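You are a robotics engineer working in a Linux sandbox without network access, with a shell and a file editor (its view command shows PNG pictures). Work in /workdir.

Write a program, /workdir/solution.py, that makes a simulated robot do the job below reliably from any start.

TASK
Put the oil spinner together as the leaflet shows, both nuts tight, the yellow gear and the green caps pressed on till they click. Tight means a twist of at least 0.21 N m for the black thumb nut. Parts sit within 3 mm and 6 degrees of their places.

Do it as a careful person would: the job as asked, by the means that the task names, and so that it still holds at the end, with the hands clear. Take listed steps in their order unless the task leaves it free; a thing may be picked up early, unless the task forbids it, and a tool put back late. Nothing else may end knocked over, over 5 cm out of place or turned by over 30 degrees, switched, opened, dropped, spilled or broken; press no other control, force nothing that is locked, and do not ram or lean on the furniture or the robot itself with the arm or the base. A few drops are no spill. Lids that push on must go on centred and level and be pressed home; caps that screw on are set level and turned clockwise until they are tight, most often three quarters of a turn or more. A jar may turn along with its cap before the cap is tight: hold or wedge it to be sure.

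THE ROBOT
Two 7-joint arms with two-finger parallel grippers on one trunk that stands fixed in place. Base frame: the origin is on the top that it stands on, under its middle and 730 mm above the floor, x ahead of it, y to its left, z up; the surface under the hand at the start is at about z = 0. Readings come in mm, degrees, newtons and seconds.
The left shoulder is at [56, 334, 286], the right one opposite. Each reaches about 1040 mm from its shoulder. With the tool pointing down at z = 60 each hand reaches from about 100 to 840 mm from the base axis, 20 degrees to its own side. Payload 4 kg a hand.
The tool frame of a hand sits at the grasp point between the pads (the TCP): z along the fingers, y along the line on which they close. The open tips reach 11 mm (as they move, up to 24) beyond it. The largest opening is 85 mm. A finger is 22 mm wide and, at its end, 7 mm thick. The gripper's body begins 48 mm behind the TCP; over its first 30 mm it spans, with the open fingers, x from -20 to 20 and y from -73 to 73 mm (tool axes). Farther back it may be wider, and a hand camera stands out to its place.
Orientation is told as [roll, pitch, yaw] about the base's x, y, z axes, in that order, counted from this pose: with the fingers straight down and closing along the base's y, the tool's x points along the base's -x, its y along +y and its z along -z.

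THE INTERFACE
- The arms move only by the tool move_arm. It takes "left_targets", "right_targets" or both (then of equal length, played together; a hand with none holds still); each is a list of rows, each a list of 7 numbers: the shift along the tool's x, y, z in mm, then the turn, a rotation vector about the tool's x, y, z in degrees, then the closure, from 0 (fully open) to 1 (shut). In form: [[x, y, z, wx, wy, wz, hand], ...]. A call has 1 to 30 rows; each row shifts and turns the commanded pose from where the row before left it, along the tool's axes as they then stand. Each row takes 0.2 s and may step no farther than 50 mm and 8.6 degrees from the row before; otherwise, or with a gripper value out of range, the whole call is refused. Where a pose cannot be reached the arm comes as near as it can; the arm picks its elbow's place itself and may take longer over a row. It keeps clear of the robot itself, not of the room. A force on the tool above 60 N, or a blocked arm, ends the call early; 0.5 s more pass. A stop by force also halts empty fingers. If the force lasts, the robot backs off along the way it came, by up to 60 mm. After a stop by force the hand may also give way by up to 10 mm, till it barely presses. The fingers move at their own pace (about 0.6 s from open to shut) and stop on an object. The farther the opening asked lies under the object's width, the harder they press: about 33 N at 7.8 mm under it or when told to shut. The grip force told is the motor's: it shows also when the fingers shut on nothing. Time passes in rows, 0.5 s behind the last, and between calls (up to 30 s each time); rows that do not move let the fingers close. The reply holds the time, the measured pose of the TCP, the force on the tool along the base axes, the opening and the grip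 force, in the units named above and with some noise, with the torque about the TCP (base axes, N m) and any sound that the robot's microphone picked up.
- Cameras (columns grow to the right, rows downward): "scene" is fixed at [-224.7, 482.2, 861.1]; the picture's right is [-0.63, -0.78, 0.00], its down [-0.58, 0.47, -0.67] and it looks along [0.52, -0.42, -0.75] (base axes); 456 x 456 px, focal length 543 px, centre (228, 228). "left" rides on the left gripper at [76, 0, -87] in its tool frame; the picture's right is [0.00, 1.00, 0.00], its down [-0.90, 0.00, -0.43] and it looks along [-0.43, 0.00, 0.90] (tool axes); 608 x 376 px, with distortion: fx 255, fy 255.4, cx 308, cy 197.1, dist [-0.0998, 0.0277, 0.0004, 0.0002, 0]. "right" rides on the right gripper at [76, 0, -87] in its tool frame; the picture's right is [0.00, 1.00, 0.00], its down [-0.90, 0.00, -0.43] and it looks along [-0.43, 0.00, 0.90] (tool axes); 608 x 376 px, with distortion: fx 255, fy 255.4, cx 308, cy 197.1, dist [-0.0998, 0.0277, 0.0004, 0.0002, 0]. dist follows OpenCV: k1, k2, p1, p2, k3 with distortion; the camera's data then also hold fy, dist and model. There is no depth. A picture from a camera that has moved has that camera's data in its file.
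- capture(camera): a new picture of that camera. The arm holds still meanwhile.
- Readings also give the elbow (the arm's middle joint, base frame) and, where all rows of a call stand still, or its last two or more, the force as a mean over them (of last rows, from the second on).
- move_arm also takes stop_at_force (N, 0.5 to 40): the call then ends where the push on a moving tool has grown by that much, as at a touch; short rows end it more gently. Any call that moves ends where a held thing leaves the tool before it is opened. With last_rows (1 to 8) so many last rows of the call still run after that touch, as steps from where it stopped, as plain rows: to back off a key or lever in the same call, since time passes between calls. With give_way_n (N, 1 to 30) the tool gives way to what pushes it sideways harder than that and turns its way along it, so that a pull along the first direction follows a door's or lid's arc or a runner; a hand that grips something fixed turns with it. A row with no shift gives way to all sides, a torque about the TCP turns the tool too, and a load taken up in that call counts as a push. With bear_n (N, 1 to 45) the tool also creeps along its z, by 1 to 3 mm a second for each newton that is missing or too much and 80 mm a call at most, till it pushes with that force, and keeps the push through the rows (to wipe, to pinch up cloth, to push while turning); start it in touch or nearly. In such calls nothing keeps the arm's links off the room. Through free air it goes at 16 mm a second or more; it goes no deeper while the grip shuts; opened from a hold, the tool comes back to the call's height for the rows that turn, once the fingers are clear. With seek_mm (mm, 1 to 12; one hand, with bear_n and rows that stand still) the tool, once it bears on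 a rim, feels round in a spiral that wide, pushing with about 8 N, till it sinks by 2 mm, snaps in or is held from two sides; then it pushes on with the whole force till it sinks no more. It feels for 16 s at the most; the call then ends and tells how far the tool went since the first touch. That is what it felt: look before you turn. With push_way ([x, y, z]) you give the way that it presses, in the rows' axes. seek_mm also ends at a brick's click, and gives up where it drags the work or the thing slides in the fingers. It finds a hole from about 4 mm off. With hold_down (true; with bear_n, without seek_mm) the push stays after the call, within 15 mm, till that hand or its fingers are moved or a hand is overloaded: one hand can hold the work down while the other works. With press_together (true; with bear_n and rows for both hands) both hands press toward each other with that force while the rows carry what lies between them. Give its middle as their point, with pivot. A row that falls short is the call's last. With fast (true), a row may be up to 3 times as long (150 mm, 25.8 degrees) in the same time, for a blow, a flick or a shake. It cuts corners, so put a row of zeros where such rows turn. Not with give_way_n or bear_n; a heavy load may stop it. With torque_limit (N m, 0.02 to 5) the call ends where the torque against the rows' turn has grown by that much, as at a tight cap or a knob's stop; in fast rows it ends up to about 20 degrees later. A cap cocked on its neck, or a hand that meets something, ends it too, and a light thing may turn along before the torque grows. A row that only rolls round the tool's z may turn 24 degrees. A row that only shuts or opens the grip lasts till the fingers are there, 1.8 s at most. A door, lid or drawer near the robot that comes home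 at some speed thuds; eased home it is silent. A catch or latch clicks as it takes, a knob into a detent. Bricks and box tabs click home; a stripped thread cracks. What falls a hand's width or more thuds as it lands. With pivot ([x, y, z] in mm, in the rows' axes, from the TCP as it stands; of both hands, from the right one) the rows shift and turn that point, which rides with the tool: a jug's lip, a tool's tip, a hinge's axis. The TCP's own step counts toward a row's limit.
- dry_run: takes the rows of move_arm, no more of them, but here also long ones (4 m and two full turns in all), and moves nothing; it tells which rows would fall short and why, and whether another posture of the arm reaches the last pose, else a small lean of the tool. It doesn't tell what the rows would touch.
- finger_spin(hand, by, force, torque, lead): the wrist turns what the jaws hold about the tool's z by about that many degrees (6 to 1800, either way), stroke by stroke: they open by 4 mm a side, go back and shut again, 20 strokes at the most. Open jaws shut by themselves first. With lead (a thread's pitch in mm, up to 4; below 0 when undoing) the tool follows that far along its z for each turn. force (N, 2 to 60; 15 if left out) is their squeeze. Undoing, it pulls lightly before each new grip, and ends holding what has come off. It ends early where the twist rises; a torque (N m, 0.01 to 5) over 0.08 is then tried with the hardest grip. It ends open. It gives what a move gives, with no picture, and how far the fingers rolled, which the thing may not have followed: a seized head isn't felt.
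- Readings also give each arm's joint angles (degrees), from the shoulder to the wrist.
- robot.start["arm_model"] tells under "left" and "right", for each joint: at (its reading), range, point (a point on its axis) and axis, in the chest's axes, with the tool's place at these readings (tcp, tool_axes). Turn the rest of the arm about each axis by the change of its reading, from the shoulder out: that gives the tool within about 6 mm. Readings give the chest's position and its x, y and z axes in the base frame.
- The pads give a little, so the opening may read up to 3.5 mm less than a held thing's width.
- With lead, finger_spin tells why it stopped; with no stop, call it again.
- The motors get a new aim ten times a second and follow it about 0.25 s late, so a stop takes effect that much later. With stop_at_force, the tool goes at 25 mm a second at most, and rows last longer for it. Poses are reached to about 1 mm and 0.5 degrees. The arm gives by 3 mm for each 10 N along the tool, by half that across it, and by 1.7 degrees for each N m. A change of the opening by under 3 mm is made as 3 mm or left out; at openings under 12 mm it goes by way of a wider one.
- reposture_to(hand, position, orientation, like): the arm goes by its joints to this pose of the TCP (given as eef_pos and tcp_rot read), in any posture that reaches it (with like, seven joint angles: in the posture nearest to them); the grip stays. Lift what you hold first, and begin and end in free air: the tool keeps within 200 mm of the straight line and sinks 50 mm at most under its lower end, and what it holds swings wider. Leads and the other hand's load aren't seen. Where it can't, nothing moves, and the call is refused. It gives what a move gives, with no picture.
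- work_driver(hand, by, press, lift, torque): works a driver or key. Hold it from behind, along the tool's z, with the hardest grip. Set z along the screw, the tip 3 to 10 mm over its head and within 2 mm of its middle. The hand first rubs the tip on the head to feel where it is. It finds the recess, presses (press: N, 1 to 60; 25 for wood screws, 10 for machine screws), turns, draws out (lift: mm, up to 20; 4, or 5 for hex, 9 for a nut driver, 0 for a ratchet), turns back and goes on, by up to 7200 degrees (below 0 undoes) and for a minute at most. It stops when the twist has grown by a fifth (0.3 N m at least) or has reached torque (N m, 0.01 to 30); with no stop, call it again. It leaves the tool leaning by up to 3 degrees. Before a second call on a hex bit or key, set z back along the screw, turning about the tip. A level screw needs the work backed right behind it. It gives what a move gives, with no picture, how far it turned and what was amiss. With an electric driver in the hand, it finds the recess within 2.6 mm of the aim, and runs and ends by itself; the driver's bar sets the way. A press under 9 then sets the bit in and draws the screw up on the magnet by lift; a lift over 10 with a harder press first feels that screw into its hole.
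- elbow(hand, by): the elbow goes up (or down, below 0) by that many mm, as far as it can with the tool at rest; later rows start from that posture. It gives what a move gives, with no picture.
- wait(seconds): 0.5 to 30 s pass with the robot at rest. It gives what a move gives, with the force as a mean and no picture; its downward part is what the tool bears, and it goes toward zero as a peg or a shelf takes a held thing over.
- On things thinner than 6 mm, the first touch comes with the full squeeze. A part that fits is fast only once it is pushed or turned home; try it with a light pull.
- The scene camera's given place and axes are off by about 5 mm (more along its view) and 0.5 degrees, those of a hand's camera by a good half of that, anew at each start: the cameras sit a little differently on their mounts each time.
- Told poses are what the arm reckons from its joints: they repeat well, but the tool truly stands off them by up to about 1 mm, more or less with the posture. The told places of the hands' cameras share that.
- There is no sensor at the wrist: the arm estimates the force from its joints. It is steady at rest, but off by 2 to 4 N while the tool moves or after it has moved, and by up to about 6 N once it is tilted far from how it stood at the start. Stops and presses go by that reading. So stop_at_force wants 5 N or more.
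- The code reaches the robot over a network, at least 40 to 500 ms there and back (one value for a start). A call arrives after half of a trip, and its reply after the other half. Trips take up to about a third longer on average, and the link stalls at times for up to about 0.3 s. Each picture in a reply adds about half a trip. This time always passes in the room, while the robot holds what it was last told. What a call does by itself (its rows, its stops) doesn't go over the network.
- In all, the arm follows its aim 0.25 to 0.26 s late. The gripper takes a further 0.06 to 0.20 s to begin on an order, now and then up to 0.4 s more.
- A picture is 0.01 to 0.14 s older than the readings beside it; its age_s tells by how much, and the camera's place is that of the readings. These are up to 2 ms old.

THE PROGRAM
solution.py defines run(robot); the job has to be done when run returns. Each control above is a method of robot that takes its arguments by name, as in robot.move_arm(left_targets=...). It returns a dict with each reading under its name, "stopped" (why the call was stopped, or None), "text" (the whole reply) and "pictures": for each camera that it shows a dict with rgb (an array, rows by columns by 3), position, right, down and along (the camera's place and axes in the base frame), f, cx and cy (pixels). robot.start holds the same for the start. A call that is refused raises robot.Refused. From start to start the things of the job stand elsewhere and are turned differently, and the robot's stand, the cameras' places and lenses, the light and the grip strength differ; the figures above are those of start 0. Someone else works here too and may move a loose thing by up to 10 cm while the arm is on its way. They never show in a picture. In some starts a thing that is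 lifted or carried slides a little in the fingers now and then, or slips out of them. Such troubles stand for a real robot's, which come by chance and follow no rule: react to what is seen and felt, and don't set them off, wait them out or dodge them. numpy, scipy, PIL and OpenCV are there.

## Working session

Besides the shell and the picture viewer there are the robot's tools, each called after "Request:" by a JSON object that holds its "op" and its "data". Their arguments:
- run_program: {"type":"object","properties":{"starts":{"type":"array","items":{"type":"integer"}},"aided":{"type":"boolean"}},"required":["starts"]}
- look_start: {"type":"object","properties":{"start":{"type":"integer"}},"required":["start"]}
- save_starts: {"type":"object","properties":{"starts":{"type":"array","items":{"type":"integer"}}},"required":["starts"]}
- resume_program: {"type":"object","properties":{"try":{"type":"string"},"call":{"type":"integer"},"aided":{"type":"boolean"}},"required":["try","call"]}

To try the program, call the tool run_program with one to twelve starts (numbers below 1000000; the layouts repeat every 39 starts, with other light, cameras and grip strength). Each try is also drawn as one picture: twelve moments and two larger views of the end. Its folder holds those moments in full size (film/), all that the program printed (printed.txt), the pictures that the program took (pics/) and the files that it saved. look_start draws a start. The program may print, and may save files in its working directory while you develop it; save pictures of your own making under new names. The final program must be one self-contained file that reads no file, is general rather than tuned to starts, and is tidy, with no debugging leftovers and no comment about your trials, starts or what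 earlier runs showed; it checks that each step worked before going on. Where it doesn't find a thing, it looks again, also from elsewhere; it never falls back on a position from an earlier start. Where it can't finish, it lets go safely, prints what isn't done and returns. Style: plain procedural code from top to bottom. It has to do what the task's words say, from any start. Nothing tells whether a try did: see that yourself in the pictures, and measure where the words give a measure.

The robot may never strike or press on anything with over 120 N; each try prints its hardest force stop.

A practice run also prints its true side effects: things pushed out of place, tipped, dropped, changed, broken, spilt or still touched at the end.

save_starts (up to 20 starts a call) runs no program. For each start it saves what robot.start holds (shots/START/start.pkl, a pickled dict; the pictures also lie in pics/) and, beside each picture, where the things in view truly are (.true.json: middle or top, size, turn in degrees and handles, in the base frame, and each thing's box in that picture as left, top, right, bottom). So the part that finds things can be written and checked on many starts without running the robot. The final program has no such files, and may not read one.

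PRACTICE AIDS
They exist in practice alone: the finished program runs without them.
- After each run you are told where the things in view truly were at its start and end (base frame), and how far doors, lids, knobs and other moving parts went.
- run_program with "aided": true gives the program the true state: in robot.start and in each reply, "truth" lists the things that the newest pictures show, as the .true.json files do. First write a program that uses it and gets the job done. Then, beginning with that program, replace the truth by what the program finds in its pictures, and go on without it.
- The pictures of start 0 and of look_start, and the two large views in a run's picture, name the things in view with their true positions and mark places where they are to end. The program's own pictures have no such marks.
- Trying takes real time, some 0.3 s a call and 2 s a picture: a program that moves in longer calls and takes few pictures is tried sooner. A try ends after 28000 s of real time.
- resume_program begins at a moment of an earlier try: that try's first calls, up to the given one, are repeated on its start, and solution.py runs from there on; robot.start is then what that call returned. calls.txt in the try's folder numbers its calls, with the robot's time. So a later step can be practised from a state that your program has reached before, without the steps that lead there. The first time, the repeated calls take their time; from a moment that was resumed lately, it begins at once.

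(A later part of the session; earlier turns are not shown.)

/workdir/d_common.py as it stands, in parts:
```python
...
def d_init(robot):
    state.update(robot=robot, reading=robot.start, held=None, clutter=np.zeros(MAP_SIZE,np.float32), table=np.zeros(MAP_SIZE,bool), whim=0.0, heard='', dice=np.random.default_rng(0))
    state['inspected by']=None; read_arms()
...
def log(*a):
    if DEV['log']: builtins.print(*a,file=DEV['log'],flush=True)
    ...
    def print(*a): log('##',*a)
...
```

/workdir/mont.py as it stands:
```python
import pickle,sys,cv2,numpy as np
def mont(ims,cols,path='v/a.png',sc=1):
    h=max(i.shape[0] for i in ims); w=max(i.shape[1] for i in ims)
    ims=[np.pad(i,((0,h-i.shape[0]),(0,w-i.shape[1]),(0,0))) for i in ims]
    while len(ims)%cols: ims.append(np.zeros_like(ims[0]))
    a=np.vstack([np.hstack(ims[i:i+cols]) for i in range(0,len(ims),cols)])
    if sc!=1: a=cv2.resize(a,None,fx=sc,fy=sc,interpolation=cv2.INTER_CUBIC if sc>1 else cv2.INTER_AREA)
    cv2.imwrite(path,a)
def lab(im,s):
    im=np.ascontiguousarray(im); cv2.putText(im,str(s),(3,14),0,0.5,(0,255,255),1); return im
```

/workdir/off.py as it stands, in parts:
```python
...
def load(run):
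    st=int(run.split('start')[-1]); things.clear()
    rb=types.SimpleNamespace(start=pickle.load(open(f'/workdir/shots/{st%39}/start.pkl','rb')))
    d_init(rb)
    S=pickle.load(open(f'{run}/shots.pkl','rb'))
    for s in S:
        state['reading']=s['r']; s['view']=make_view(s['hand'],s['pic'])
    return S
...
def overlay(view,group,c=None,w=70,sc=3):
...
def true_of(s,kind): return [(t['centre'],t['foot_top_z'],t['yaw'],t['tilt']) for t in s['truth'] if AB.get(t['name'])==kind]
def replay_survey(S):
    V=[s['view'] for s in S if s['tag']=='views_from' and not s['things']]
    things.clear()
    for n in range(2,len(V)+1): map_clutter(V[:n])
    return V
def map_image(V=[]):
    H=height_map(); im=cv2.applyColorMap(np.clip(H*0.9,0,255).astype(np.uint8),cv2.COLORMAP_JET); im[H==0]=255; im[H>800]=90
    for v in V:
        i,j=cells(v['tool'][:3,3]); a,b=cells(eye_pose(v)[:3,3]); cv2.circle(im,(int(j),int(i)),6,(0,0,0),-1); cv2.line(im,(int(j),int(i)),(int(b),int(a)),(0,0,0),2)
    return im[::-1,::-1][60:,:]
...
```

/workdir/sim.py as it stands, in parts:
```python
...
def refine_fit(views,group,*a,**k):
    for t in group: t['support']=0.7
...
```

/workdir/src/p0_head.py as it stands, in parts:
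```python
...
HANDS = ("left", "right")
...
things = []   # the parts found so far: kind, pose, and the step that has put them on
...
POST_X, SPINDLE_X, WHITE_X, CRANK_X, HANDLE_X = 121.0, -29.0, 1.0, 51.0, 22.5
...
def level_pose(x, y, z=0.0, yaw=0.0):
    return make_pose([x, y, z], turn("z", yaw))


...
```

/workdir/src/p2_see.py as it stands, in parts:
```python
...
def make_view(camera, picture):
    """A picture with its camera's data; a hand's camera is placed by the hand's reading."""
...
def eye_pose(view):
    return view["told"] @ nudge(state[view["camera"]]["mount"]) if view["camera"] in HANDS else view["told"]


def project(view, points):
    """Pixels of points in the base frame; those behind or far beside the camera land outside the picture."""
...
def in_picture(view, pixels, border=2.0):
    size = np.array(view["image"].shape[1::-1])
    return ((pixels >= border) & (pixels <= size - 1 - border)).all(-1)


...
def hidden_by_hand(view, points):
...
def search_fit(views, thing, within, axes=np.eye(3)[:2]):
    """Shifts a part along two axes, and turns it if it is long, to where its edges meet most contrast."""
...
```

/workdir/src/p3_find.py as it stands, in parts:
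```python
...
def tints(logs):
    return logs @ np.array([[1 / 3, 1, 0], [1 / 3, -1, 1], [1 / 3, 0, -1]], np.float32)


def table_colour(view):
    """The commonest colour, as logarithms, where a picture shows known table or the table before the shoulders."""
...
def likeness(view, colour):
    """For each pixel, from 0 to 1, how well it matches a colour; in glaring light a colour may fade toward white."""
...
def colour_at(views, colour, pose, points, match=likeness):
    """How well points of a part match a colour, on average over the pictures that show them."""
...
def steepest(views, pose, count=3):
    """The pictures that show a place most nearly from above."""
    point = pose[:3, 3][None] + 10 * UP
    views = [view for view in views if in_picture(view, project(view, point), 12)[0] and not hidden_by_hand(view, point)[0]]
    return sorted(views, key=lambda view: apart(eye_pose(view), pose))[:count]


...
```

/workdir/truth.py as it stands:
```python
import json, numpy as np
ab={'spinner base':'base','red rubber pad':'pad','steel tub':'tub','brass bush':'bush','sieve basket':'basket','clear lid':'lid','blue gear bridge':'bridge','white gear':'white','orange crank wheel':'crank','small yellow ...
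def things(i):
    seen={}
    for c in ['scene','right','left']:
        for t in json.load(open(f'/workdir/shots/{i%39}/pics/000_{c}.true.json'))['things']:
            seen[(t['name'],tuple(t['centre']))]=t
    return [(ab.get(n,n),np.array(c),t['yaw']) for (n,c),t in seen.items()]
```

```bash
cd /workdir && cat > t10.py <<'E'
from off import *
S=load('runs/029_start25')
ims=[]
for i,s in enumerate(S):
    if 255<s['n']<290: print(i,s['n'],s['tag'],s['held'],true_of(s,'tub'),s['r'][s['hand']+'_eef_pos'],s['r'][s['hand']+'_tcp_rot']); ims.append(lab(s['view']['rgb'][...,::-1].astype(np.uint8),s['n']))
mont(ims[:4],2)
E
python3 t10.py; sed -n 170,190p runs/029_start23/log.txt | cut -c1-200
```

```text
46 262 take tub [([236.0, 410.0, 66.0], [28.0, 104.0], -86.0, 1)] [300.9, 428.3, 107.8] [-0.5, -0.3, 105.2]
47 265 bring_over tub [([182.0, 69.0, 113.0], [75.0, 151.0], -85.0, 1)] [246.5, 88.6, 153.6] [0.4, 0.1, 106.3]
48 279 views_from None [([182.0, 70.0, 79.0], [4.0, 154.0], -83.0, 28)] [204.7, 63.0, 214.6] [-0.1, -0.1, -13.3]
49 284 views_from None [([182.0, 70.0, 79.0], [4.0, 154.0], -83.0, 28)] [156.3, 74.4, 215.5] [0.0, 0.0, 166.6]
50 287 views_from None [([182.0, 70.0, 79.0], [4.0, 154.0], -83.0, 28)] [205.7, 64.6, 280.2] [0.0, 0.0, 166.6]
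     seen-believed [(np.float64(0.63), [-0.1, 0.6, 0.8]), (np.float64(0.64), [-1.1, 0.5, 2.1]), (np.float64(0.17), [0.2, -0.0, 7.9])] used [0. 0. 0.] col -1.00
613 t1360 lower/slide_on l [243.8, 210.9, 158.6] F [-0.2, -0.8, 2.4] op 34.4 37.4 z=133.5 ['stopped in row 26 (left hand): FORCE']
614 t1362 set_fingers/let_go l [243.8, 210.9, 158.6] F [0.1, -0.8, 1.9] op 46.0 0.0 z=133.5 
   INSPECT left [([243.0, 211.0], -89.46, np.float64(0.52)), ([243.0, 211.1], -89.32, np.float64(0.6))]
   HOME white True 134.0 [(np.float64(0.58), [0.0, -0.4, -1.0]), (np.float64(0.56), [0.2, -0.3, -0.4]), (np.float64(0.32), [-0.2, -0.1, 7.2])] col 0.99 [([245.0, 210.0], 134.0, -124.0, 0)]
== STEP crank
TAKE crank right cost 5.3 tilt 10 w 62 open 76.0
635 t1400 lower/take r [79.8, 89.4, 24.5] F [0.0, 0.7, 2.6] op 76.3 0.1  
640 t1404 set_fingers/take r [79.6, 90.1, 21.7] F [0.1, 1.1, 0.9] op 62.4 30.5  
     true-believed crank [-0.1  0.5  0.2] tilt 0
     seen-believed [(np.float64(0.71), [0.7, 0.1, -1.1]), (np.float64(0.7), [0.6, 0.1, -1.0]), (np.float64(0.33), [1.1, -0.1, 7.0])] used [0. 0. 0.] col -1.00
PUT [86.0, 131.0, 0.0] lean 0
645 t1413 lower/set_down r [84.5, 133.5, 22.2] F [-0.2, 0.3, 4.4] op 62.4 30.9 z=0.5 ['stopped in row 15 (right hand): FORCE']
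646 t1414 set_fingers/let_go r [84.5, 133.5, 22.1] F [-0.2, 0.7, 4.2] op 74.4 0.1 z=0.4 
   INSPECT right [([244.6, 212.5], -89.85, np.float64(0.53)), ([244.2, 211.8], -89.89, np.float64(0.67))]
TAKE crank right cost 0.6 tilt 0 w 62 open 76.0
## crank wheel: the crank wheel is not where it was
LOCATE crank 0.75 [84.0, 47.0, -0.0] 152 [([84.0, 46.0], 0.0, 152.0, 0)] [0.06, 0.06]
## LIES crank 3 lean 0 sup 0.76 ev 136 col 0.94 [84.0, 47.0, -0.0] [([84.0, 46.0], 0.0, 152.0, 0)]
== STEP crank
## crank wheel: no hand can take the crank wheel
```

View /workdir/v/a.png

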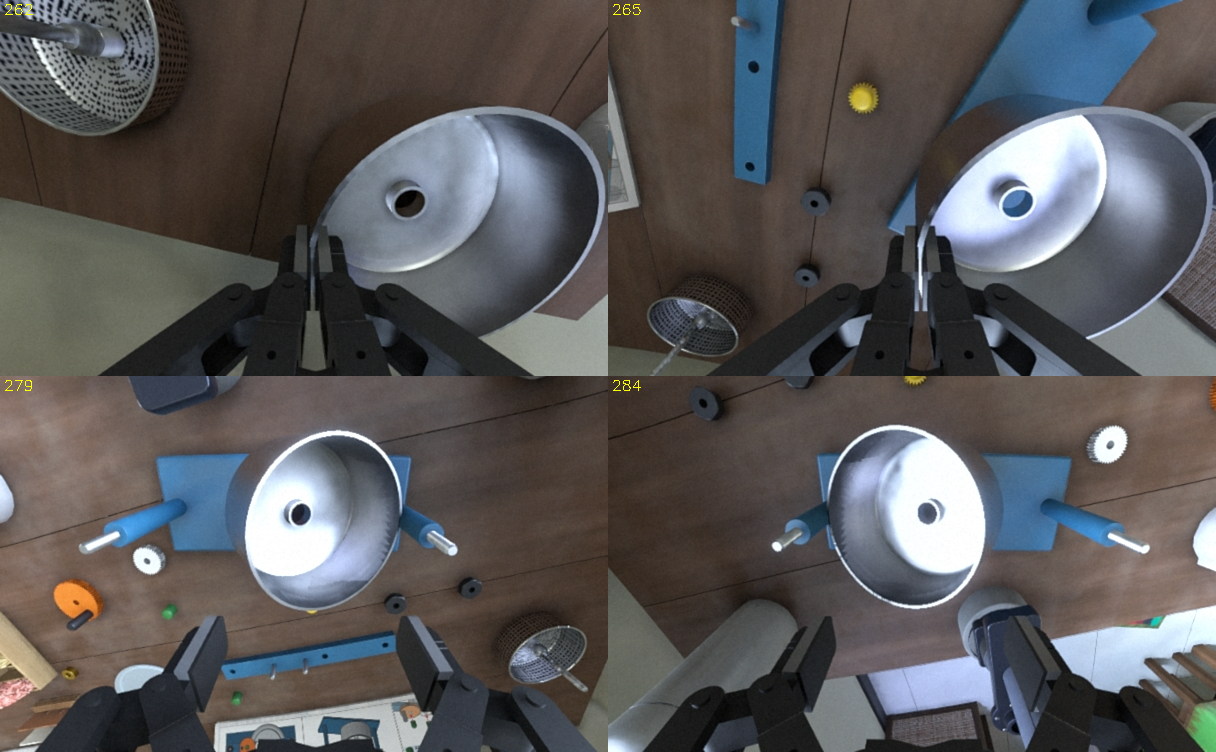

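```bash
cd /workdir && sed -n 262,273p runs/029_start25/calls.txt; cat > solution.py <<'E'
import cv2
def run(robot):
    def snap(n):
        r=robot.capture(camera='left'); cv2.imwrite(f'snap{n}.png',r['pictures']['left']['rgb'][...,::-1])
        print(n,[(t['centre'],t['foot_top_z'],t['yaw'],t['tilt']) for t in r['truth'] if 'tub' in t['name'] or 'pad' in t['name']])
    s=robot.start; print(s['left_eef_pos'],s['left_tcp_rot'],s['left_force'],s['left_torque'],s['left_opening'])
    snap(0)
    for i in range(5):
        r=robot.move_arm(left_targets=[[0,0,1.5,0,0,0,1.0]]*3); print(r['left_eef_pos'],r['left_force'],r['left_torque'],r['left_opening']); snap(i+1)
E
```

```text
262 490.6 s capture
263 497.9 s move_arm
264 499.7 s move_arm
265 499.9 s capture
266 501.1 s move_arm
267 502.2 s move_arm
268 503.3 s move_arm
269 506.3 s move_arm
270 510.4 s move_arm
271 515.6 s move_arm
272 519.6 s move_arm
273 521.8 s move_arm
```

Request:
{"op": "resume_program", "data": {"try": "029_start25", "call": 268, "aided": true}}

```text
start 25: the program ran to its end; ended at 513 s after 11 calls; force stops 0; side effects: sp tub is still touched; picture: runs/030_start25/film.png
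truly, at the start (base frame, mm): spinner base middle [174.0, 39.0, 77.0], turned 76.0 degrees; red rubber pad middle [475.0, -63.0, 5.0], turned -27.0 degrees; steel tub middle [215.0, 358.0, 37.0], turned -86.0 degrees; brass bush middle [361.0, -407.0, 5.0], turned 114.0 degrees; sieve basket middle [463.0, 364.0, 50.0], turned 158.0 degrees; clear lid middle [437.0, -274.0, 13.0], turned -89.0 degrees; blue gear bridge middle [405.0, 11.0, 19.0], turned -90.0 degrees; white gear middle [199.0, -151.0, 6.0], turned 22.0 degrees; orange crank wheel middle [232.0, -291.0, 23.0], turned 22.0 degrees; small yellow gear middle [309.0, 41.0, 12.0], turned 51.0 degrees; black thumb nut middle [336.0, 153.0, 8.0], turned -109.0 degrees; black thumb nut middle [335.0, 256.0, 8.0], turned -6.0 degrees; green axle cap middle [470.0, -128.0, 9.0], turned 15.0 degrees; green axle cap middle [279.0, -160.0, 9.0], turned 150.0 degrees; leaflet middle [634.0, 10.0, 133.0], turned -90.0 degrees; long cream divider middle [508.0, -480.0, 27.0], turned -90.0 degrees
truly, at the end (base frame, mm): spinner base middle [174.0, 39.0, 77.0], turned 76.0 degrees; red rubber pad middle [180.0, 68.0, 19.0], turned -145.0 degrees; steel tub middle [181.0, 66.0, 99.0], turned -85.0 degrees; brass bush middle [361.0, -407.0, 5.0], turned 114.0 degrees; sieve basket middle [463.0, 364.0, 50.0], turned 158.0 degrees; clear lid middle [437.0, -274.0, 13.0], turned -89.0 degrees; blue gear bridge middle [405.0, 11.0, 19.0], turned -90.0 degrees; white gear middle [199.0, -151.0, 6.0], turned 22.0 degrees; orange crank wheel middle [232.0, -291.0, 23.0], turned 22.0 degrees; small yellow gear middle [309.0, 41.0, 12.0], turned 51.0 degrees; black thumb nut middle [336.0, 153.0, 8.0], turned -109.0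 degrees; black thumb nut middle [335.0, 256.0, 8.0], turned -6.0 degrees; green axle cap middle [470.0, -128.0, 9.0], turned 15.0 degrees; green axle cap middle [279.0, -160.0, 9.0], turned 150.0 degrees; leaflet middle [634.0, 10.0, 133.0], turned -90.0 degrees
[247.1, 88.3, 152.9] [-0.1, 0.0, 106.5] [-0.3, 1.1, -3.0] [0.08, -0.32, -0.11] 2.0
0 [([180.0, 68.0, 19.0], [14.0, 24.0], -145.0, 0), ([182.0, 68.0, 112.0], [73.0, 150.0], -85.0, 1)]
[247.5, 88.3, 148.1] [0.2, 0.0, -2.2] [0.23, -0.25, -0.09] 2.0
1 [([180.0, 68.0, 19.0], [14.0, 24.0], -145.0, 0), ([183.0, 68.0, 107.0], [69.0, 145.0], -85.0, 1)]
[247.7, 87.9, 144.8] [0.9, 1.3, -1.8] [0.0, -0.09, -0.02] 2.0
2 [([180.0, 68.0, 19.0], [14.0, 24.0], -145.0, 0), ([183.0, 67.0, 105.0], [67.0, 142.0], -85.0, 1)]
[246.8, 88.4, 140.9] [0.9, -0.2, 2.4] [0.0, 0.03, -0.06] 2.4
3 [([180.0, 68.0, 19.0], [14.0, 24.0], -145.0, 0), ([181.0, 67.0, 103.0], [62.0, 144.0], -85.0, 2)]
[247.7, 89.3, 137.2] [1.8, 2.9, 4.8] [-0.14, 0.28, -0.22] 2.4
4 [([180.0, 68.0, 19.0], [14.0, 24.0], -145.0, 0), ([182.0, 68.0, 101.0], [57.0, 145.0], -85.0, 4)]
[247.1, 88.9, 132.8] [1.7, 3.4, 4.0] [-0.19, 0.18, -0.21] 3.2
5 [([180.0, 68.0, 19.0], [14.0, 24.0], -145.0, 0), ([181.0, 66.0, 99.0], [50.0, 147.0], -85.0, 7)]
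```

```bash
cd /workdir && python3 - <<'E'
from mont import *
ims=[lab(cv2.resize(cv2.imread(f'runs/030_start25/snap{i}.png')[60:330,270:608],None,fx=1.3,fy=1.3,interpolation=cv2.INTER_CUBIC),i) for i in (0,1,2,3,4,5)]
mont(ims,3)
E
```

```text
(no output)
```

View /workdir/v/a.png

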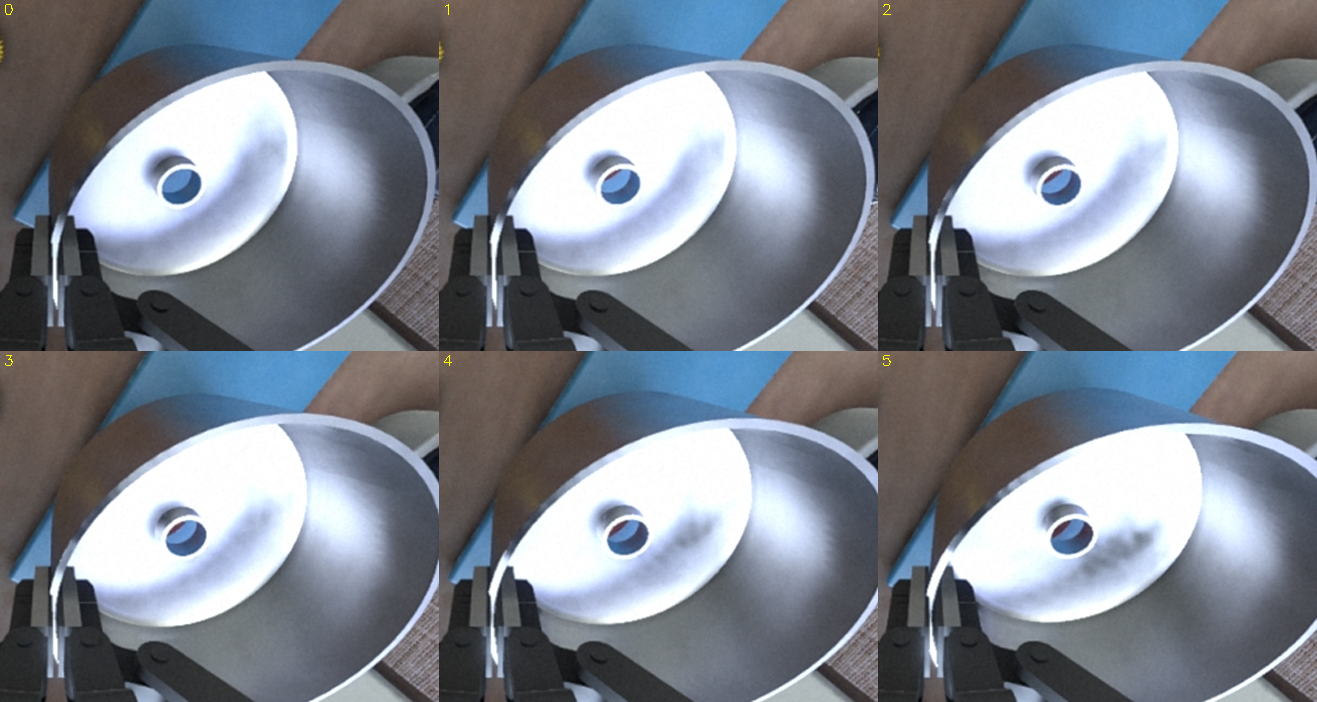

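View /workdir/runs/030_start25/film.png

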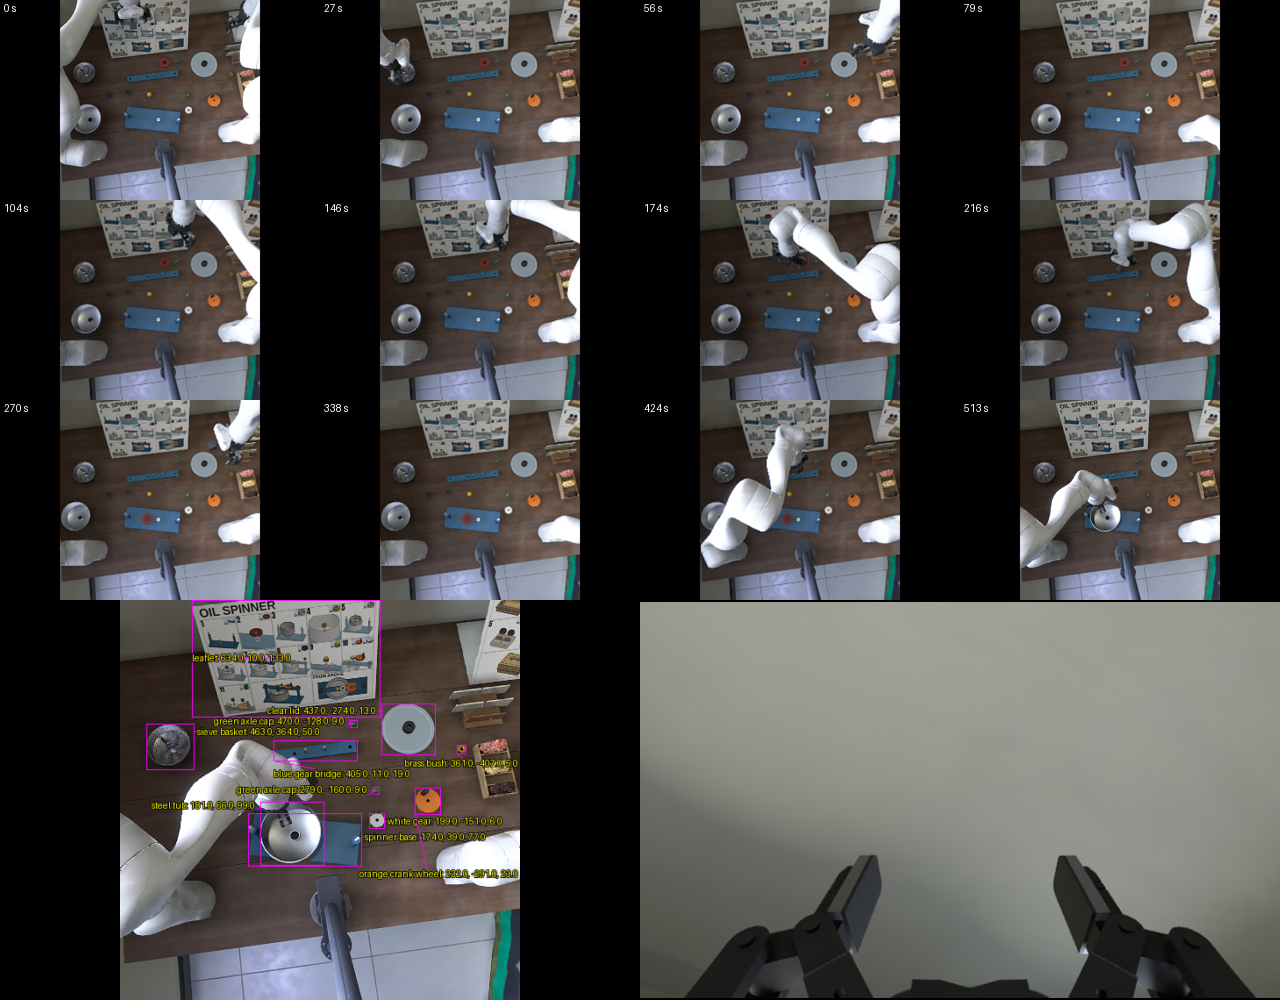

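```bash
cd /workdir && cat > t10.py <<'E'
from off import *
S=load('runs/029_start25')
V=replay_survey(S)
p=level_pose(174,39.5,0,76.4)
marks=[(SPINDLE_X + x, y, z) for x, y, z in ((0, 0, 40), (5, 0, 40), (-5, 0, 40), (0, 0, 30))]
ims=[]
W=steepest(V,p)+[s['view'] for s in S if s['tag']=='views_from' and s['things']][4:7]
for v in W:
    t=dict(kind='base',pose=p); search_fit([v],t,8); refine_fit([v],[t])
    t2=dict(kind='base',pose=t['pose']@level_pose(0,0,0,180)); refine_fit([v],[t2])
    print(eye_pose(v)[:3,3],t['support'],t2['support'],[colour_at([v],'blue',q['pose'],marks) for q in (t,t2)])
    im=overlay(v,[t],w=110,sc=2); ims.append(im)
mont(ims,3)
E
python3 t10.py; head -3 runs/029_start25/log.txt
```

```text
[ 78.7  97.  392. ] 0.5642952348260213 0.5129347449842594 [np.float32(0.19710605), np.float32(0.99999374)]
[  70.6 -168.5  389.8] 0.5636114514114601 0.5143234896027903 [np.float32(0.6786267), np.float32(0.9989252)]
[383.  356.8 407.3] 0.6112876147169789 0.5973323517877283 [np.float32(0.56532264), 0.0]
[228.4  54.3 300.5] 0.43748106108323814 0.39837605848972046 [np.float32(0.69143534), np.float32(0.9998619)]
[128.1  78.6 299.1] 0.49018407384901913 0.44146516764702315 [np.float32(0.7468934), np.float32(0.9967564)]
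[231.2  57.7 298.6] 0.42799095083929295 0.3946458694082102 [np.float32(0.466869), np.float32(0.24878706)]
LOCATE base 0.74 [173.0, 38.0, -0.0] -103 [([174.0, 39.0], 0.0, 76.0, 0)] [0.11, 0.1]
LOCATE bridge 0.63 [407.0, 14.0, -0.0] -90 [([405.0, 11.0], 0.0, -90.0, 0)] [0.19, 0.09]
LOCATE lid 0.89 [437.0, -275.0, -0.0] 0 [([437.0, -274.0], 0.0, -89.0, 0)] [0.3, 0.11]
```

View /workdir/v/a.png

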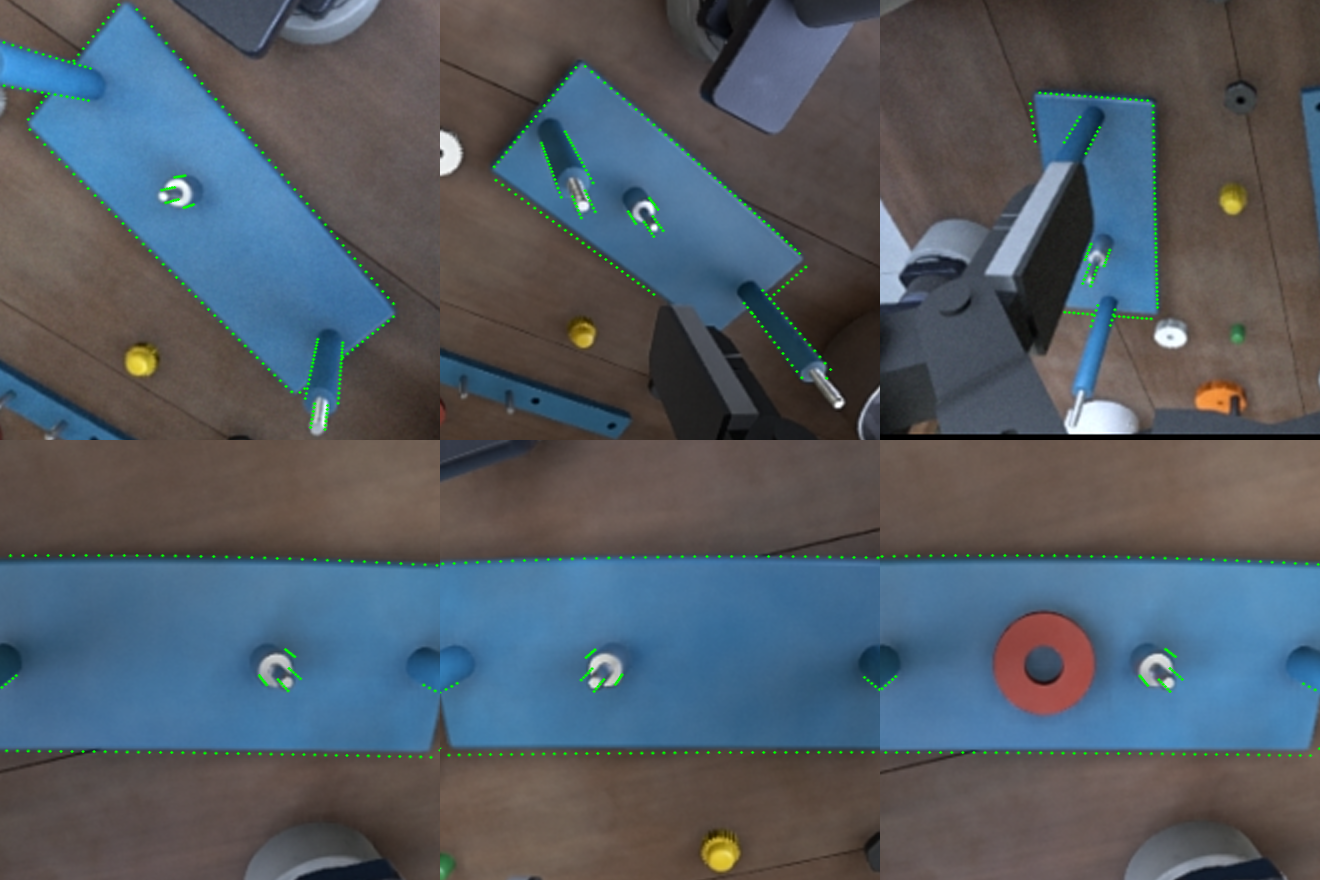

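```bash
cd /workdir && cat > t10.py <<'E'
from off import *
S=load('runs/029_start24')
n0=[s['n'] for s in S if s['things']][0]
S=[s for s in S if s['n']<n0]
V=replay_survey(S)
print(len(V),[(v['camera'],v['tool'][:2,3].round()) for v in V])
a=cv2.resize(map_image(V),None,fx=0.6,fy=0.6)
L=[v for v in V if v['camera']=='left'][:3]
ims=[a]
for v in L:
    print(np.exp(table_colour(v)))
    ims.append(np.hstack([cv2.resize(v['rgb'][...,::-1].astype(np.uint8),None,fx=.55,fy=.55),cv2.resize(cv2.cvtColor((likeness(v,'table')*255).astype(np.uint8),8),None,fx=.55,fy=.55)]))
mont(ims,2)
E
python3 t10.py
```

```text
14 [('left', array([370., 280.])), ('left', array([370., 281.])), ('left', array([132., 136.])), ('left', array([357.,  73.])), ('right', array([ 370., -280.])), ('right', array([ 370., -280.])), ('right', array([ 428., -439.])), ('right', array([ 218., -462.])), ('right', array([ 246., -702.])), ('right', array([ 143., -144.])), ('right', array([ 149., -560.])), ('right', array([ 378., -799.])), ('right', array([ 567., -630.])), ('right', array([ 575., -193.]))]
[128.1   95.62  76.32]
[123.21  91.    72.32]
[150.85 113.46  90.83]
```

View /workdir/v/a.png

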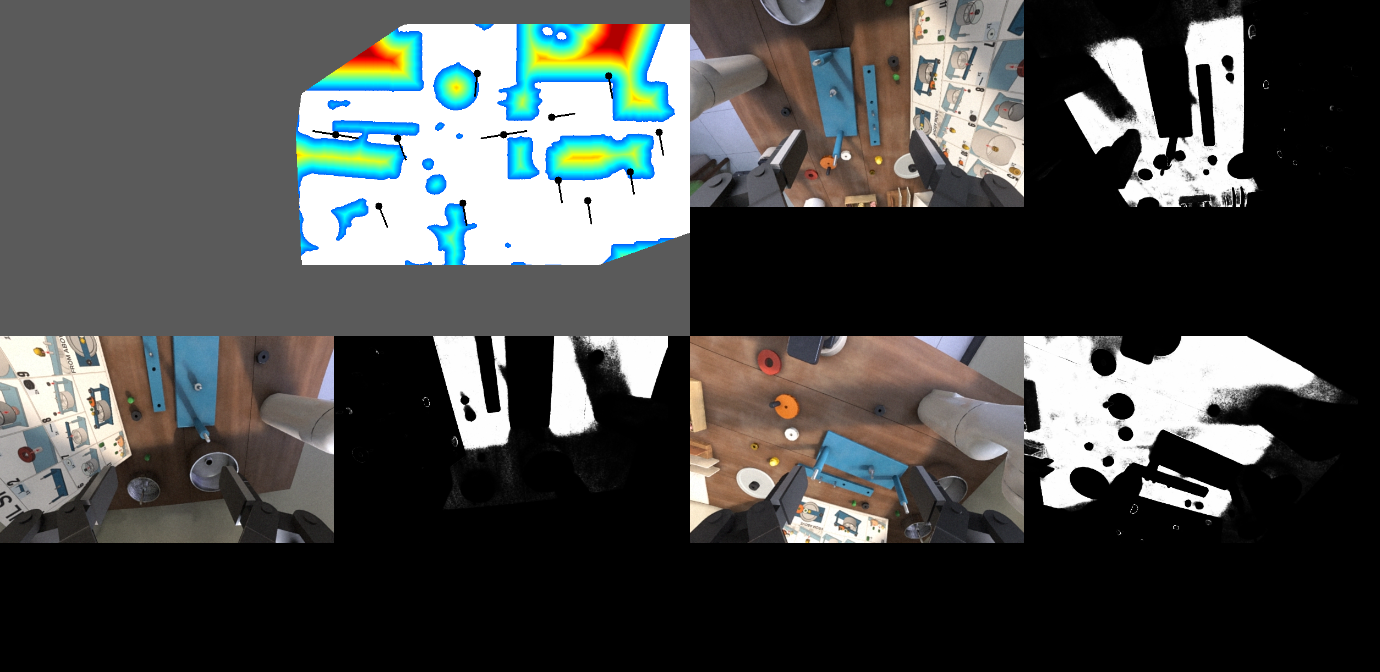

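```bash
cd /workdir && cat > t10.py <<'E'
from off import *
S=load('runs/029_start24')
n0=[s['n'] for s in S if s['things']][0]
S=[s for s in S if s['n']<n0]
V=replay_survey(S)
for v in V[:3]:
    ref=tints(table_colour(v)); W=tints(np.log(v['image']+8))-ref
    for name,p in dict(lit=(470,150,0),lit2=(200,300,0),sh=(400,470,0),sh2=(390,600,0),sh3=(150,560,0),arm=(130,250,0),wall=(400,760,30),floor=(-200,200,-200)).items():
        px=project(v,np.array([p],float))
        if in_picture(v,px,4)[0] and not hidden_by_hand(v,np.array([p],float))[0]:
            x,y=px[0].round().astype(int); print(name,v['image'][y-3:y+4,x-3:x+4].mean((0,1)).round(),W[y-3:y+4,x-3:x+4].mean((0,1)).round(2))
    print()
E
python3 t10.py; ls shots | wc -l; ls shots/3 shots/3/pics; cat tab3.py | head -40
```

```text
lit [128.  91.  67.] [0.02 0.03 0.05]
lit2 [107.  74.  56.] [-0.14  0.04  0.03]
arm [74. 57. 48.] [-0.39 -0.06 -0.08]
floor [124.  92.  79.] [ 0.07 -0.01 -0.08]

lit [133.  95.  72.] [0.12 0.01 0.03]
lit2 [112.  79.  60.] [-0.04  0.02  0.01]
sh [47. 34. 26.] [-0.78 -0.03 -0.03]
sh2 [45. 32. 25.] [-0.82 -0.04 -0.03]
arm [77. 60. 51.] [-0.3  -0.08 -0.1 ]
floor [140. 106.  94.] [ 0.25 -0.04 -0.12]

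lit [150. 107.  80.] [0.01 0.03 0.05]
lit2 [129.  91.  69.] [-0.13  0.04  0.02]
sh3 [73. 59. 53.] [-0.55 -0.09 -0.11]
arm [83. 66. 58.] [-0.42 -0.08 -0.11]

39
shots/3:
pics
start.pkl

shots/3/pics:
000_left.json
000_left.png
000_left.true.json
000_right.json
000_right.png
000_right.true.json
000_scene.json
000_scene.png
000_scene.true.json
from truth import *
SH={'L':np.array([60,330]),'R':np.array([60,-330])}
for i in range(39):
    T=things(i); b=[t for t in T if t[0]=='base'][0]
    u=np.array([np.cos(np.radians(b[2])),np.sin(np.radians(b[2]))])
    def rng(h):
        d=[np.linalg.norm(b[1][:2]+s*u-SH[h]) for s in(-120,-30,40,120)]; return '/'.join(f'{x:.0f}' for x in d)
    s=f'{i}: L {rng("L")} R {rng("R")} |'
    for n,c,y in T:
        if n in ab.values() and n not in('base','leaf'):
            dl,dr=[np.linalg.norm(c[:2]-SH[h]) for h in 'LR']
            if not(250<dl<700 or 250<dr<700) or c[0]<75: s+=f' {n}({c[0]:.0f},{c[1]:.0f}) {dl:.0f}/{dr:.0f}'
    print(s)
def ray(i,u,v):
    j=json.load(open(f'shots/{i}/pics/000_scene.json')); d=np.array(j['along'])+(u-228)/j['f']*np.array(j['right'])+(v-228)/j['f']*np.array(j['down']); return np.array(j['position']),d/np.linalg.norm(d)
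def tri(obs):
    A=0;b=0
    for o in obs:
        p,d=ray(*o); M=np.eye(3)-np.outer(d,d); A=A+M; b=b+M@p
    return np.linalg.solve(A,b)
print('bottom',tri([(0,375,312),(1,111,415),(3,148,314),(19,141,256)]),'joint',tri([(19,83,114),(9,126,122)]))
```

Request:
{"op": "save_starts", "data": {"starts": [100,101,102,103,104,105,106,107,108,109,110,111,112,113,114,115,116,117,118,119]}}

```text
shots/100: start.pkl, pics/000_scene.true.json, pics/000_right.true.json, pics/000_left.true.json
shots/101: start.pkl, pics/000_scene.true.json, pics/000_right.true.json, pics/000_left.true.json
shots/102: start.pkl, pics/000_scene.true.json, pics/000_right.true.json, pics/000_left.true.json
shots/103: start.pkl, pics/000_scene.true.json, pics/000_right.true.json, pics/000_left.true.json
shots/104: start.pkl, pics/000_scene.true.json, pics/000_right.true.json, pics/000_left.true.json
shots/105: start.pkl, pics/000_scene.true.json, pics/000_right.true.json, pics/000_left.true.json
shots/106: start.pkl, pics/000_scene.true.json, pics/000_right.true.json, pics/000_left.true.json
shots/107: start.pkl, pics/000_scene.true.json, pics/000_right.true.json, pics/000_left.true.json
shots/108: start.pkl, pics/000_scene.true.json, pics/000_right.true.json, pics/000_left.true.json
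shots/109: start.pkl, pics/000_scene.true.json, pics/000_right.true.json, pics/000_left.true.json
shots/110: start.pkl, pics/000_scene.true.json, pics/000_right.true.json, pics/000_left.true.json
shots/111: start.pkl, pics/000_scene.true.json, pics/000_right.true.json, pics/000_left.true.json
shots/112: start.pkl, pics/000_scene.true.json, pics/000_right.true.json, pics/000_left.true.json
shots/113: start.pkl, pics/000_scene.true.json, pics/000_right.true.json, pics/000_left.true.json
shots/114: start.pkl, pics/000_scene.true.json, pics/000_right.true.json, pics/000_left.true.json
shots/115: start.pkl, pics/000_scene.true.json, pics/000_right.true.json, pics/000_left.true.json
shots/116: start.pkl, pics/000_scene.true.json, pics/000_right.true.json, pics/000_left.true.json
shots/117: start.pkl, pics/000_scene.true.json, pics/000_right.true.json, pics/000_left.true.json
shots/118: start.pkl, pics/000_scene.true.json, pics/000_right.true.json, pics/000_left.true.json
shots/119: start.pkl, pics/000_scene.true.json, pics/000_right.true.json, pics/000_left.true.json
```

Request:
{"op": "save_starts", "data": {"starts": [120,121,122,123,124,125,126,127,128,129,130,131,132,133,134,135,136,137,138,139]}}

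```text
shots/120: start.pkl, pics/000_scene.true.json, pics/000_right.true.json, pics/000_left.true.json
shots/121: start.pkl, pics/000_scene.true.json, pics/000_right.true.json, pics/000_left.true.json
shots/122: start.pkl, pics/000_scene.true.json, pics/000_right.true.json, pics/000_left.true.json
shots/123: start.pkl, pics/000_scene.true.json, pics/000_right.true.json, pics/000_left.true.json
shots/124: start.pkl, pics/000_scene.true.json, pics/000_right.true.json, pics/000_left.true.json
shots/125: start.pkl, pics/000_scene.true.json, pics/000_right.true.json, pics/000_left.true.json
shots/126: start.pkl, pics/000_scene.true.json, pics/000_right.true.json, pics/000_left.true.json
shots/127: start.pkl, pics/000_scene.true.json, pics/000_right.true.json, pics/000_left.true.json
shots/128: start.pkl, pics/000_scene.true.json, pics/000_right.true.json, pics/000_left.true.json
shots/129: start.pkl, pics/000_scene.true.json, pics/000_right.true.json, pics/000_left.true.json
shots/130: start.pkl, pics/000_scene.true.json, pics/000_right.true.json, pics/000_left.true.json
shots/131: start.pkl, pics/000_scene.true.json, pics/000_right.true.json, pics/000_left.true.json
shots/132: start.pkl, pics/000_scene.true.json, pics/000_right.true.json, pics/000_left.true.json
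shots/133: start.pkl, pics/000_scene.true.json, pics/000_right.true.json, pics/000_left.true.json
shots/134: start.pkl, pics/000_scene.true.json, pics/000_right.true.json, pics/000_left.true.json
shots/135: start.pkl, pics/000_scene.true.json, pics/000_right.true.json, pics/000_left.true.json
shots/136: start.pkl, pics/000_scene.true.json, pics/000_right.true.json, pics/000_left.true.json
shots/137: start.pkl, pics/000_scene.true.json, pics/000_right.true.json, pics/000_left.true.json
shots/138: start.pkl, pics/000_scene.true.json, pics/000_right.true.json, pics/000_left.true.json
shots/139: start.pkl, pics/000_scene.true.json, pics/000_right.true.json, pics/000_left.true.json
```

Request:
{"op": "save_starts", "data": {"starts": [140,141,142,143,144,145,146,147,148,149,150,151,152,153,154,155,156,157,158,159]}}

```text
shots/140: start.pkl, pics/000_scene.true.json, pics/000_right.true.json, pics/000_left.true.json
shots/141: start.pkl, pics/000_scene.true.json, pics/000_right.true.json, pics/000_left.true.json
shots/142: start.pkl, pics/000_scene.true.json, pics/000_right.true.json, pics/000_left.true.json
shots/143: start.pkl, pics/000_scene.true.json, pics/000_right.true.json, pics/000_left.true.json
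shots/144: start.pkl, pics/000_scene.true.json, pics/000_right.true.json, pics/000_left.true.json
shots/145: start.pkl, pics/000_scene.true.json, pics/000_right.true.json, pics/000_left.true.json
shots/146: start.pkl, pics/000_scene.true.json, pics/000_right.true.json, pics/000_left.true.json
shots/147: start.pkl, pics/000_scene.true.json, pics/000_right.true.json, pics/000_left.true.json
shots/148: start.pkl, pics/000_scene.true.json, pics/000_right.true.json, pics/000_left.true.json
shots/149: start.pkl, pics/000_scene.true.json, pics/000_right.true.json, pics/000_left.true.json
shots/150: start.pkl, pics/000_scene.true.json, pics/000_right.true.json, pics/000_left.true.json
shots/151: start.pkl, pics/000_scene.true.json, pics/000_right.true.json, pics/000_left.true.json
shots/152: start.pkl, pics/000_scene.true.json, pics/000_right.true.json, pics/000_left.true.json
shots/153: start.pkl, pics/000_scene.true.json, pics/000_right.true.json, pics/000_left.true.json
shots/154: start.pkl, pics/000_scene.true.json, pics/000_right.true.json, pics/000_left.true.json
shots/155: start.pkl, pics/000_scene.true.json, pics/000_right.true.json, pics/000_left.true.json
shots/156: start.pkl, pics/000_scene.true.json, pics/000_right.true.json, pics/000_left.true.json
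shots/157: start.pkl, pics/000_scene.true.json, pics/000_right.true.json, pics/000_left.true.json
shots/158: start.pkl, pics/000_scene.true.json, pics/000_right.true.json, pics/000_left.true.json
shots/159: start.pkl, pics/000_scene.true.json, pics/000_right.true.json, pics/000_left.true.json
```

```bash
cd /workdir && cat > t11.py <<'E'
from off import *
def start_views(st):
    rb=types.SimpleNamespace(start=pickle.load(open(f'/workdir/shots/{st}/start.pkl','rb'))); things.clear(); d_init(rb)
    return [make_view(h,rb.start['pictures'][h]) for h in HANDS]
if __name__=='__main__':
    ims=[]
    for st in list(range(100,160)):
        v=start_views(st)[0]
        ims.append(lab(cv2.resize(v['rgb'][...,::-1].astype(np.uint8),None,fx=.33,fy=.33,interpolation=cv2.INTER_AREA),st))
    mont(ims,7)
E
python3 t11.py
```

```text
(no output)
```

View /workdir/v/a.png

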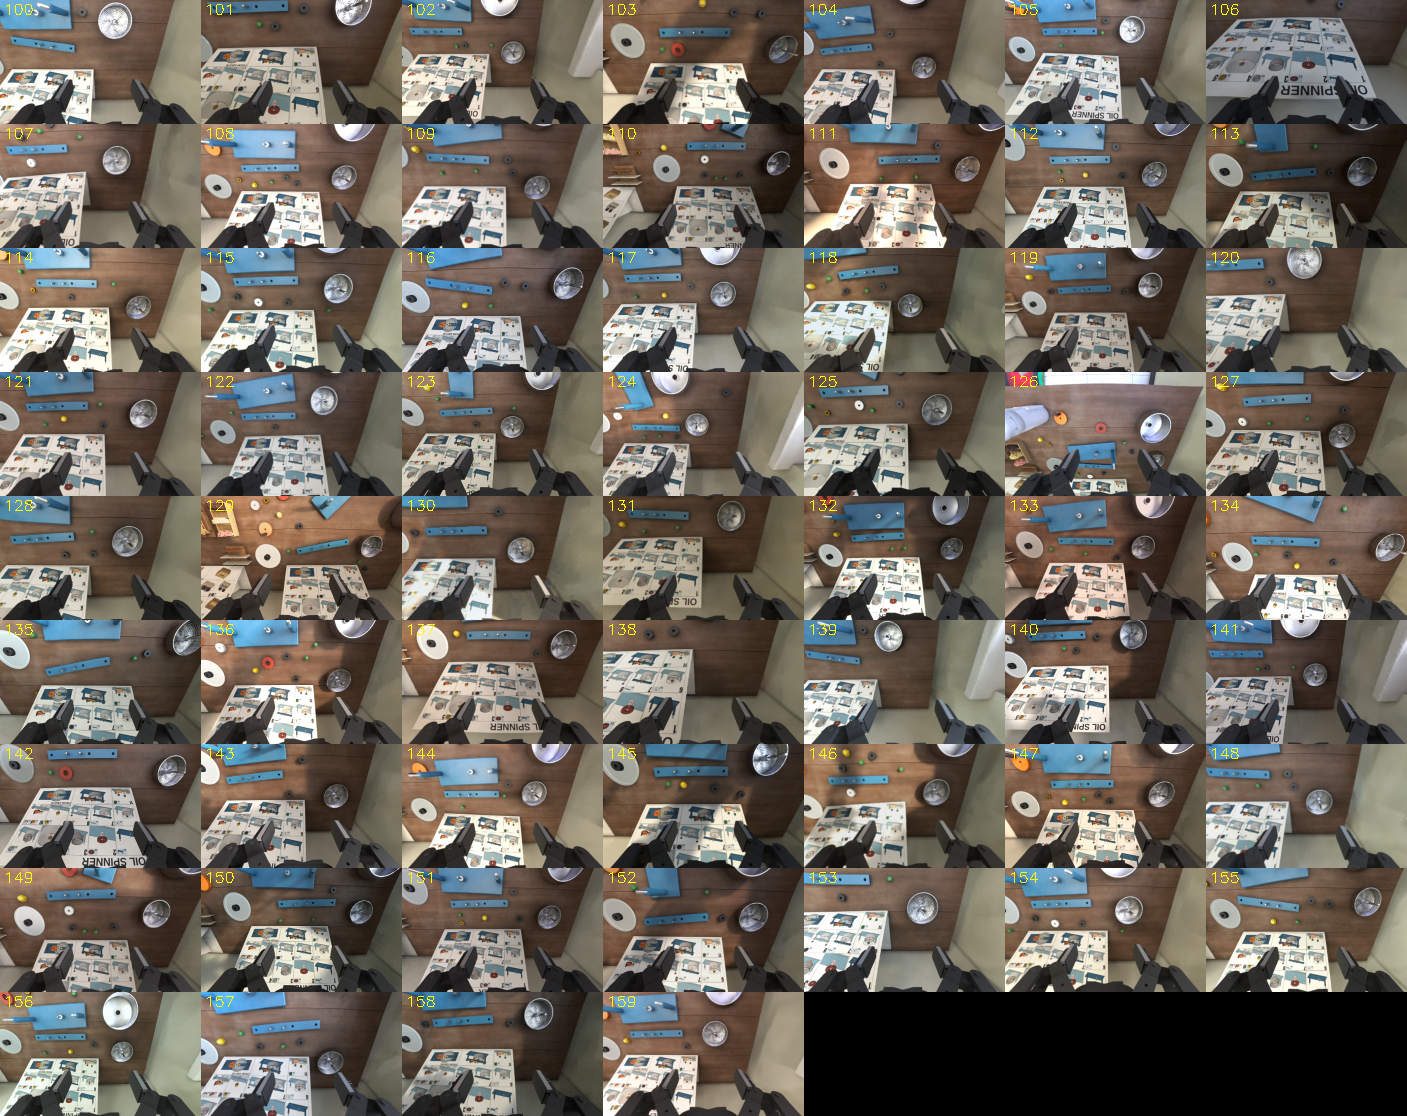

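```bash
cd /workdir && cat truth.py | head -30; python3 -c "
import json;j=json.load(open('shots/103/pics/000_left.true.json'));print(type(j),j[:2] if isinstance(j,list) else j)"; ls runs | grep -E '^02[6-9]' | tr '\n' ' '
```

```text
import json, numpy as np
ab={'spinner base':'base','red rubber pad':'pad','steel tub':'tub','brass bush':'bush','sieve basket':'basket','clear lid':'lid','blue gear bridge':'bridge','white gear':'white','orange crank wheel':'crank','small yellow gear':'yellow','black thumb nut':'nut','green axle cap':'cap','leaflet':'leaf'}
def things(i):
    seen={}
    for c in ['scene','right','left']:
        for t in json.load(open(f'/workdir/shots/{i%39}/pics/000_{c}.true.json'))['things']:
            seen[(t['name'],tuple(t['centre']))]=t
    return [(ab.get(n,n),np.array(c),t['yaw']) for (n,c),t in seen.items()]
<class 'dict'> {'time_s': 0.0, 'things': [{'name': 'spinner base', 'centre': [174.0, 39.0, 77.0], 'size': [278.0, 110.0, 154.0], 'yaw': 76.0, 'tilt': 0, 'foot_top_z': [0.0, 154.0]}, {'name': 'red rubber pad', 'centre': [475.0, -63.0, 5.0], 'size': [56.0, 56.0, 10.0], 'yaw': -27.0, 'tilt': 0, 'foot_top_z': [0.0, 10.0], 'box': [206, 130, 248, 171]}, {'name': 'steel tub', 'centre': [215.0, 358.0, 37.0], 'size': [141.0, 141.0, 74.0], 'yaw': -86.0, 'tilt': 0, 'foot_top_z': [0.0, 74.0]}, {'name': 'brass bush', 'centre': [361.0, -407.0, 5.0], 'size': [22.0, 22.0, 10.0], 'yaw': 114.0, 'tilt': 0, 'foot_top_z': [0.0, 10.0]}, {'name': 'sieve basket', 'centre': [463.0, 364.0, 50.0], 'size': [112.0, 110.0, 100.0], 'yaw': 158.0, 'tilt': 0, 'foot_top_z': [0.0, 100.0], 'box': [485, 104, 592, 192]}, {'name': 'clear lid', 'centre': [437.0, -274.0, 13.0], 'size': [144.0, 144.0, 26.0], 'yaw': -89.0, 'tilt': 0, 'foot_top_z': [0.0, 26.0], 'box': [22, 67, 130, 176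]}, {'name': 'blue gear bridge', 'centre': [405.0, 11.0, 19.0], 'size': [274.0, 32.0, 38.0], 'yaw': -90.0, 'tilt': 0, 'foot_top_z': [0.0, 38.0], 'box': [168, 84, 388, 113]}, {'name': 'orange crank wheel', 'centre': [232.0, -291.0, 23.0], 'size': [62.0, 62.0, 46.0], 'yaw': 22.0, 'tilt': 0, 'foot_top_z': [0.0, 46.0]}, {'name': 'small yellow gear', 'centre': [309.0, 41.0, 12.0], 'size': [22.0, 22.0, 23.0], 'yaw': 51.0, 'tilt': 0, 'foot_top_z': [0.0, 23.0], 'box': [290, -4, 312, 24]}, {'name': 'black thumb nut', 'centre': [336.0, 153.0, 8.0], 'size': [30.0, 30.0, 16.0], 'yaw': -109.0, 'tilt': 0, 'foot_top_z': [0.0, 16.0], 'box': [382, 22, 410, 53]}, {'name': 'black thumb nut', 'centre': [335.0, 256.0, 8.0], 'size': [30.0, 30.0, 16.0], 'yaw': -6.0, 'tilt': 0, 'foot_top_z': [0.0, 16.0], 'box': [465, 26, 495, 57]}, {'name': 'green axle cap', 'centre': [470.0, -128.0, 9.0], 'size': [16.0, 16.0, 18.0], 'yaw': 15.0, 'tilt': 0, 'foot_top_z': [0.0, 18.0], 'box': [172, 141, 188, 156]}, {'name': 'green axle cap', 'centre': [279.0, -160.0, 9.0], 'size': [16.0, 16.0, 18.0], 'yaw': 150.0, 'tilt': 0, 'foot_top_z': [0.0, 18.0]}, {'name': 'leaflet', 'centre': [634.0, 10.0, 133.0], 'size': [420.0, 193.0, 265.0], 'yaw': -90.0, 'tilt': 0, 'foot_top_z': [0.0, 265.0], 'box': [62, 192, 450, 399]}, {'name': 'long cream divider', 'centre': [470.0, -480.0, 27.0], 'size': [156.0, 3.0, 44.0], 'yaw': -90.0, 'tilt': 0, 'foot_top_z': [5.0, 49.0], 'box': [-10, 150, 6, 155]}, {'name': 'short brown divider', 'centre': [432.0, -480.0, 27.0], 'size': [100.0, 3.0, 44.0], 'yaw': -90.0, 'tilt': 0, 'foot_top_z': [5.0, 49.0]}]}
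026_start10 026_start13 026_start39 026_start5 026_start6 026_start7 027_start10 027_start11 027_start12 027_start13 027_start28 027_start7 028_start11 028_start14 028_start15 028_start16 028_start17 028_start18 028_start19 028_start20 029_start21 029_start22 029_start23 029_start24 029_start25 029_start26 029_start27 029_start29 
```

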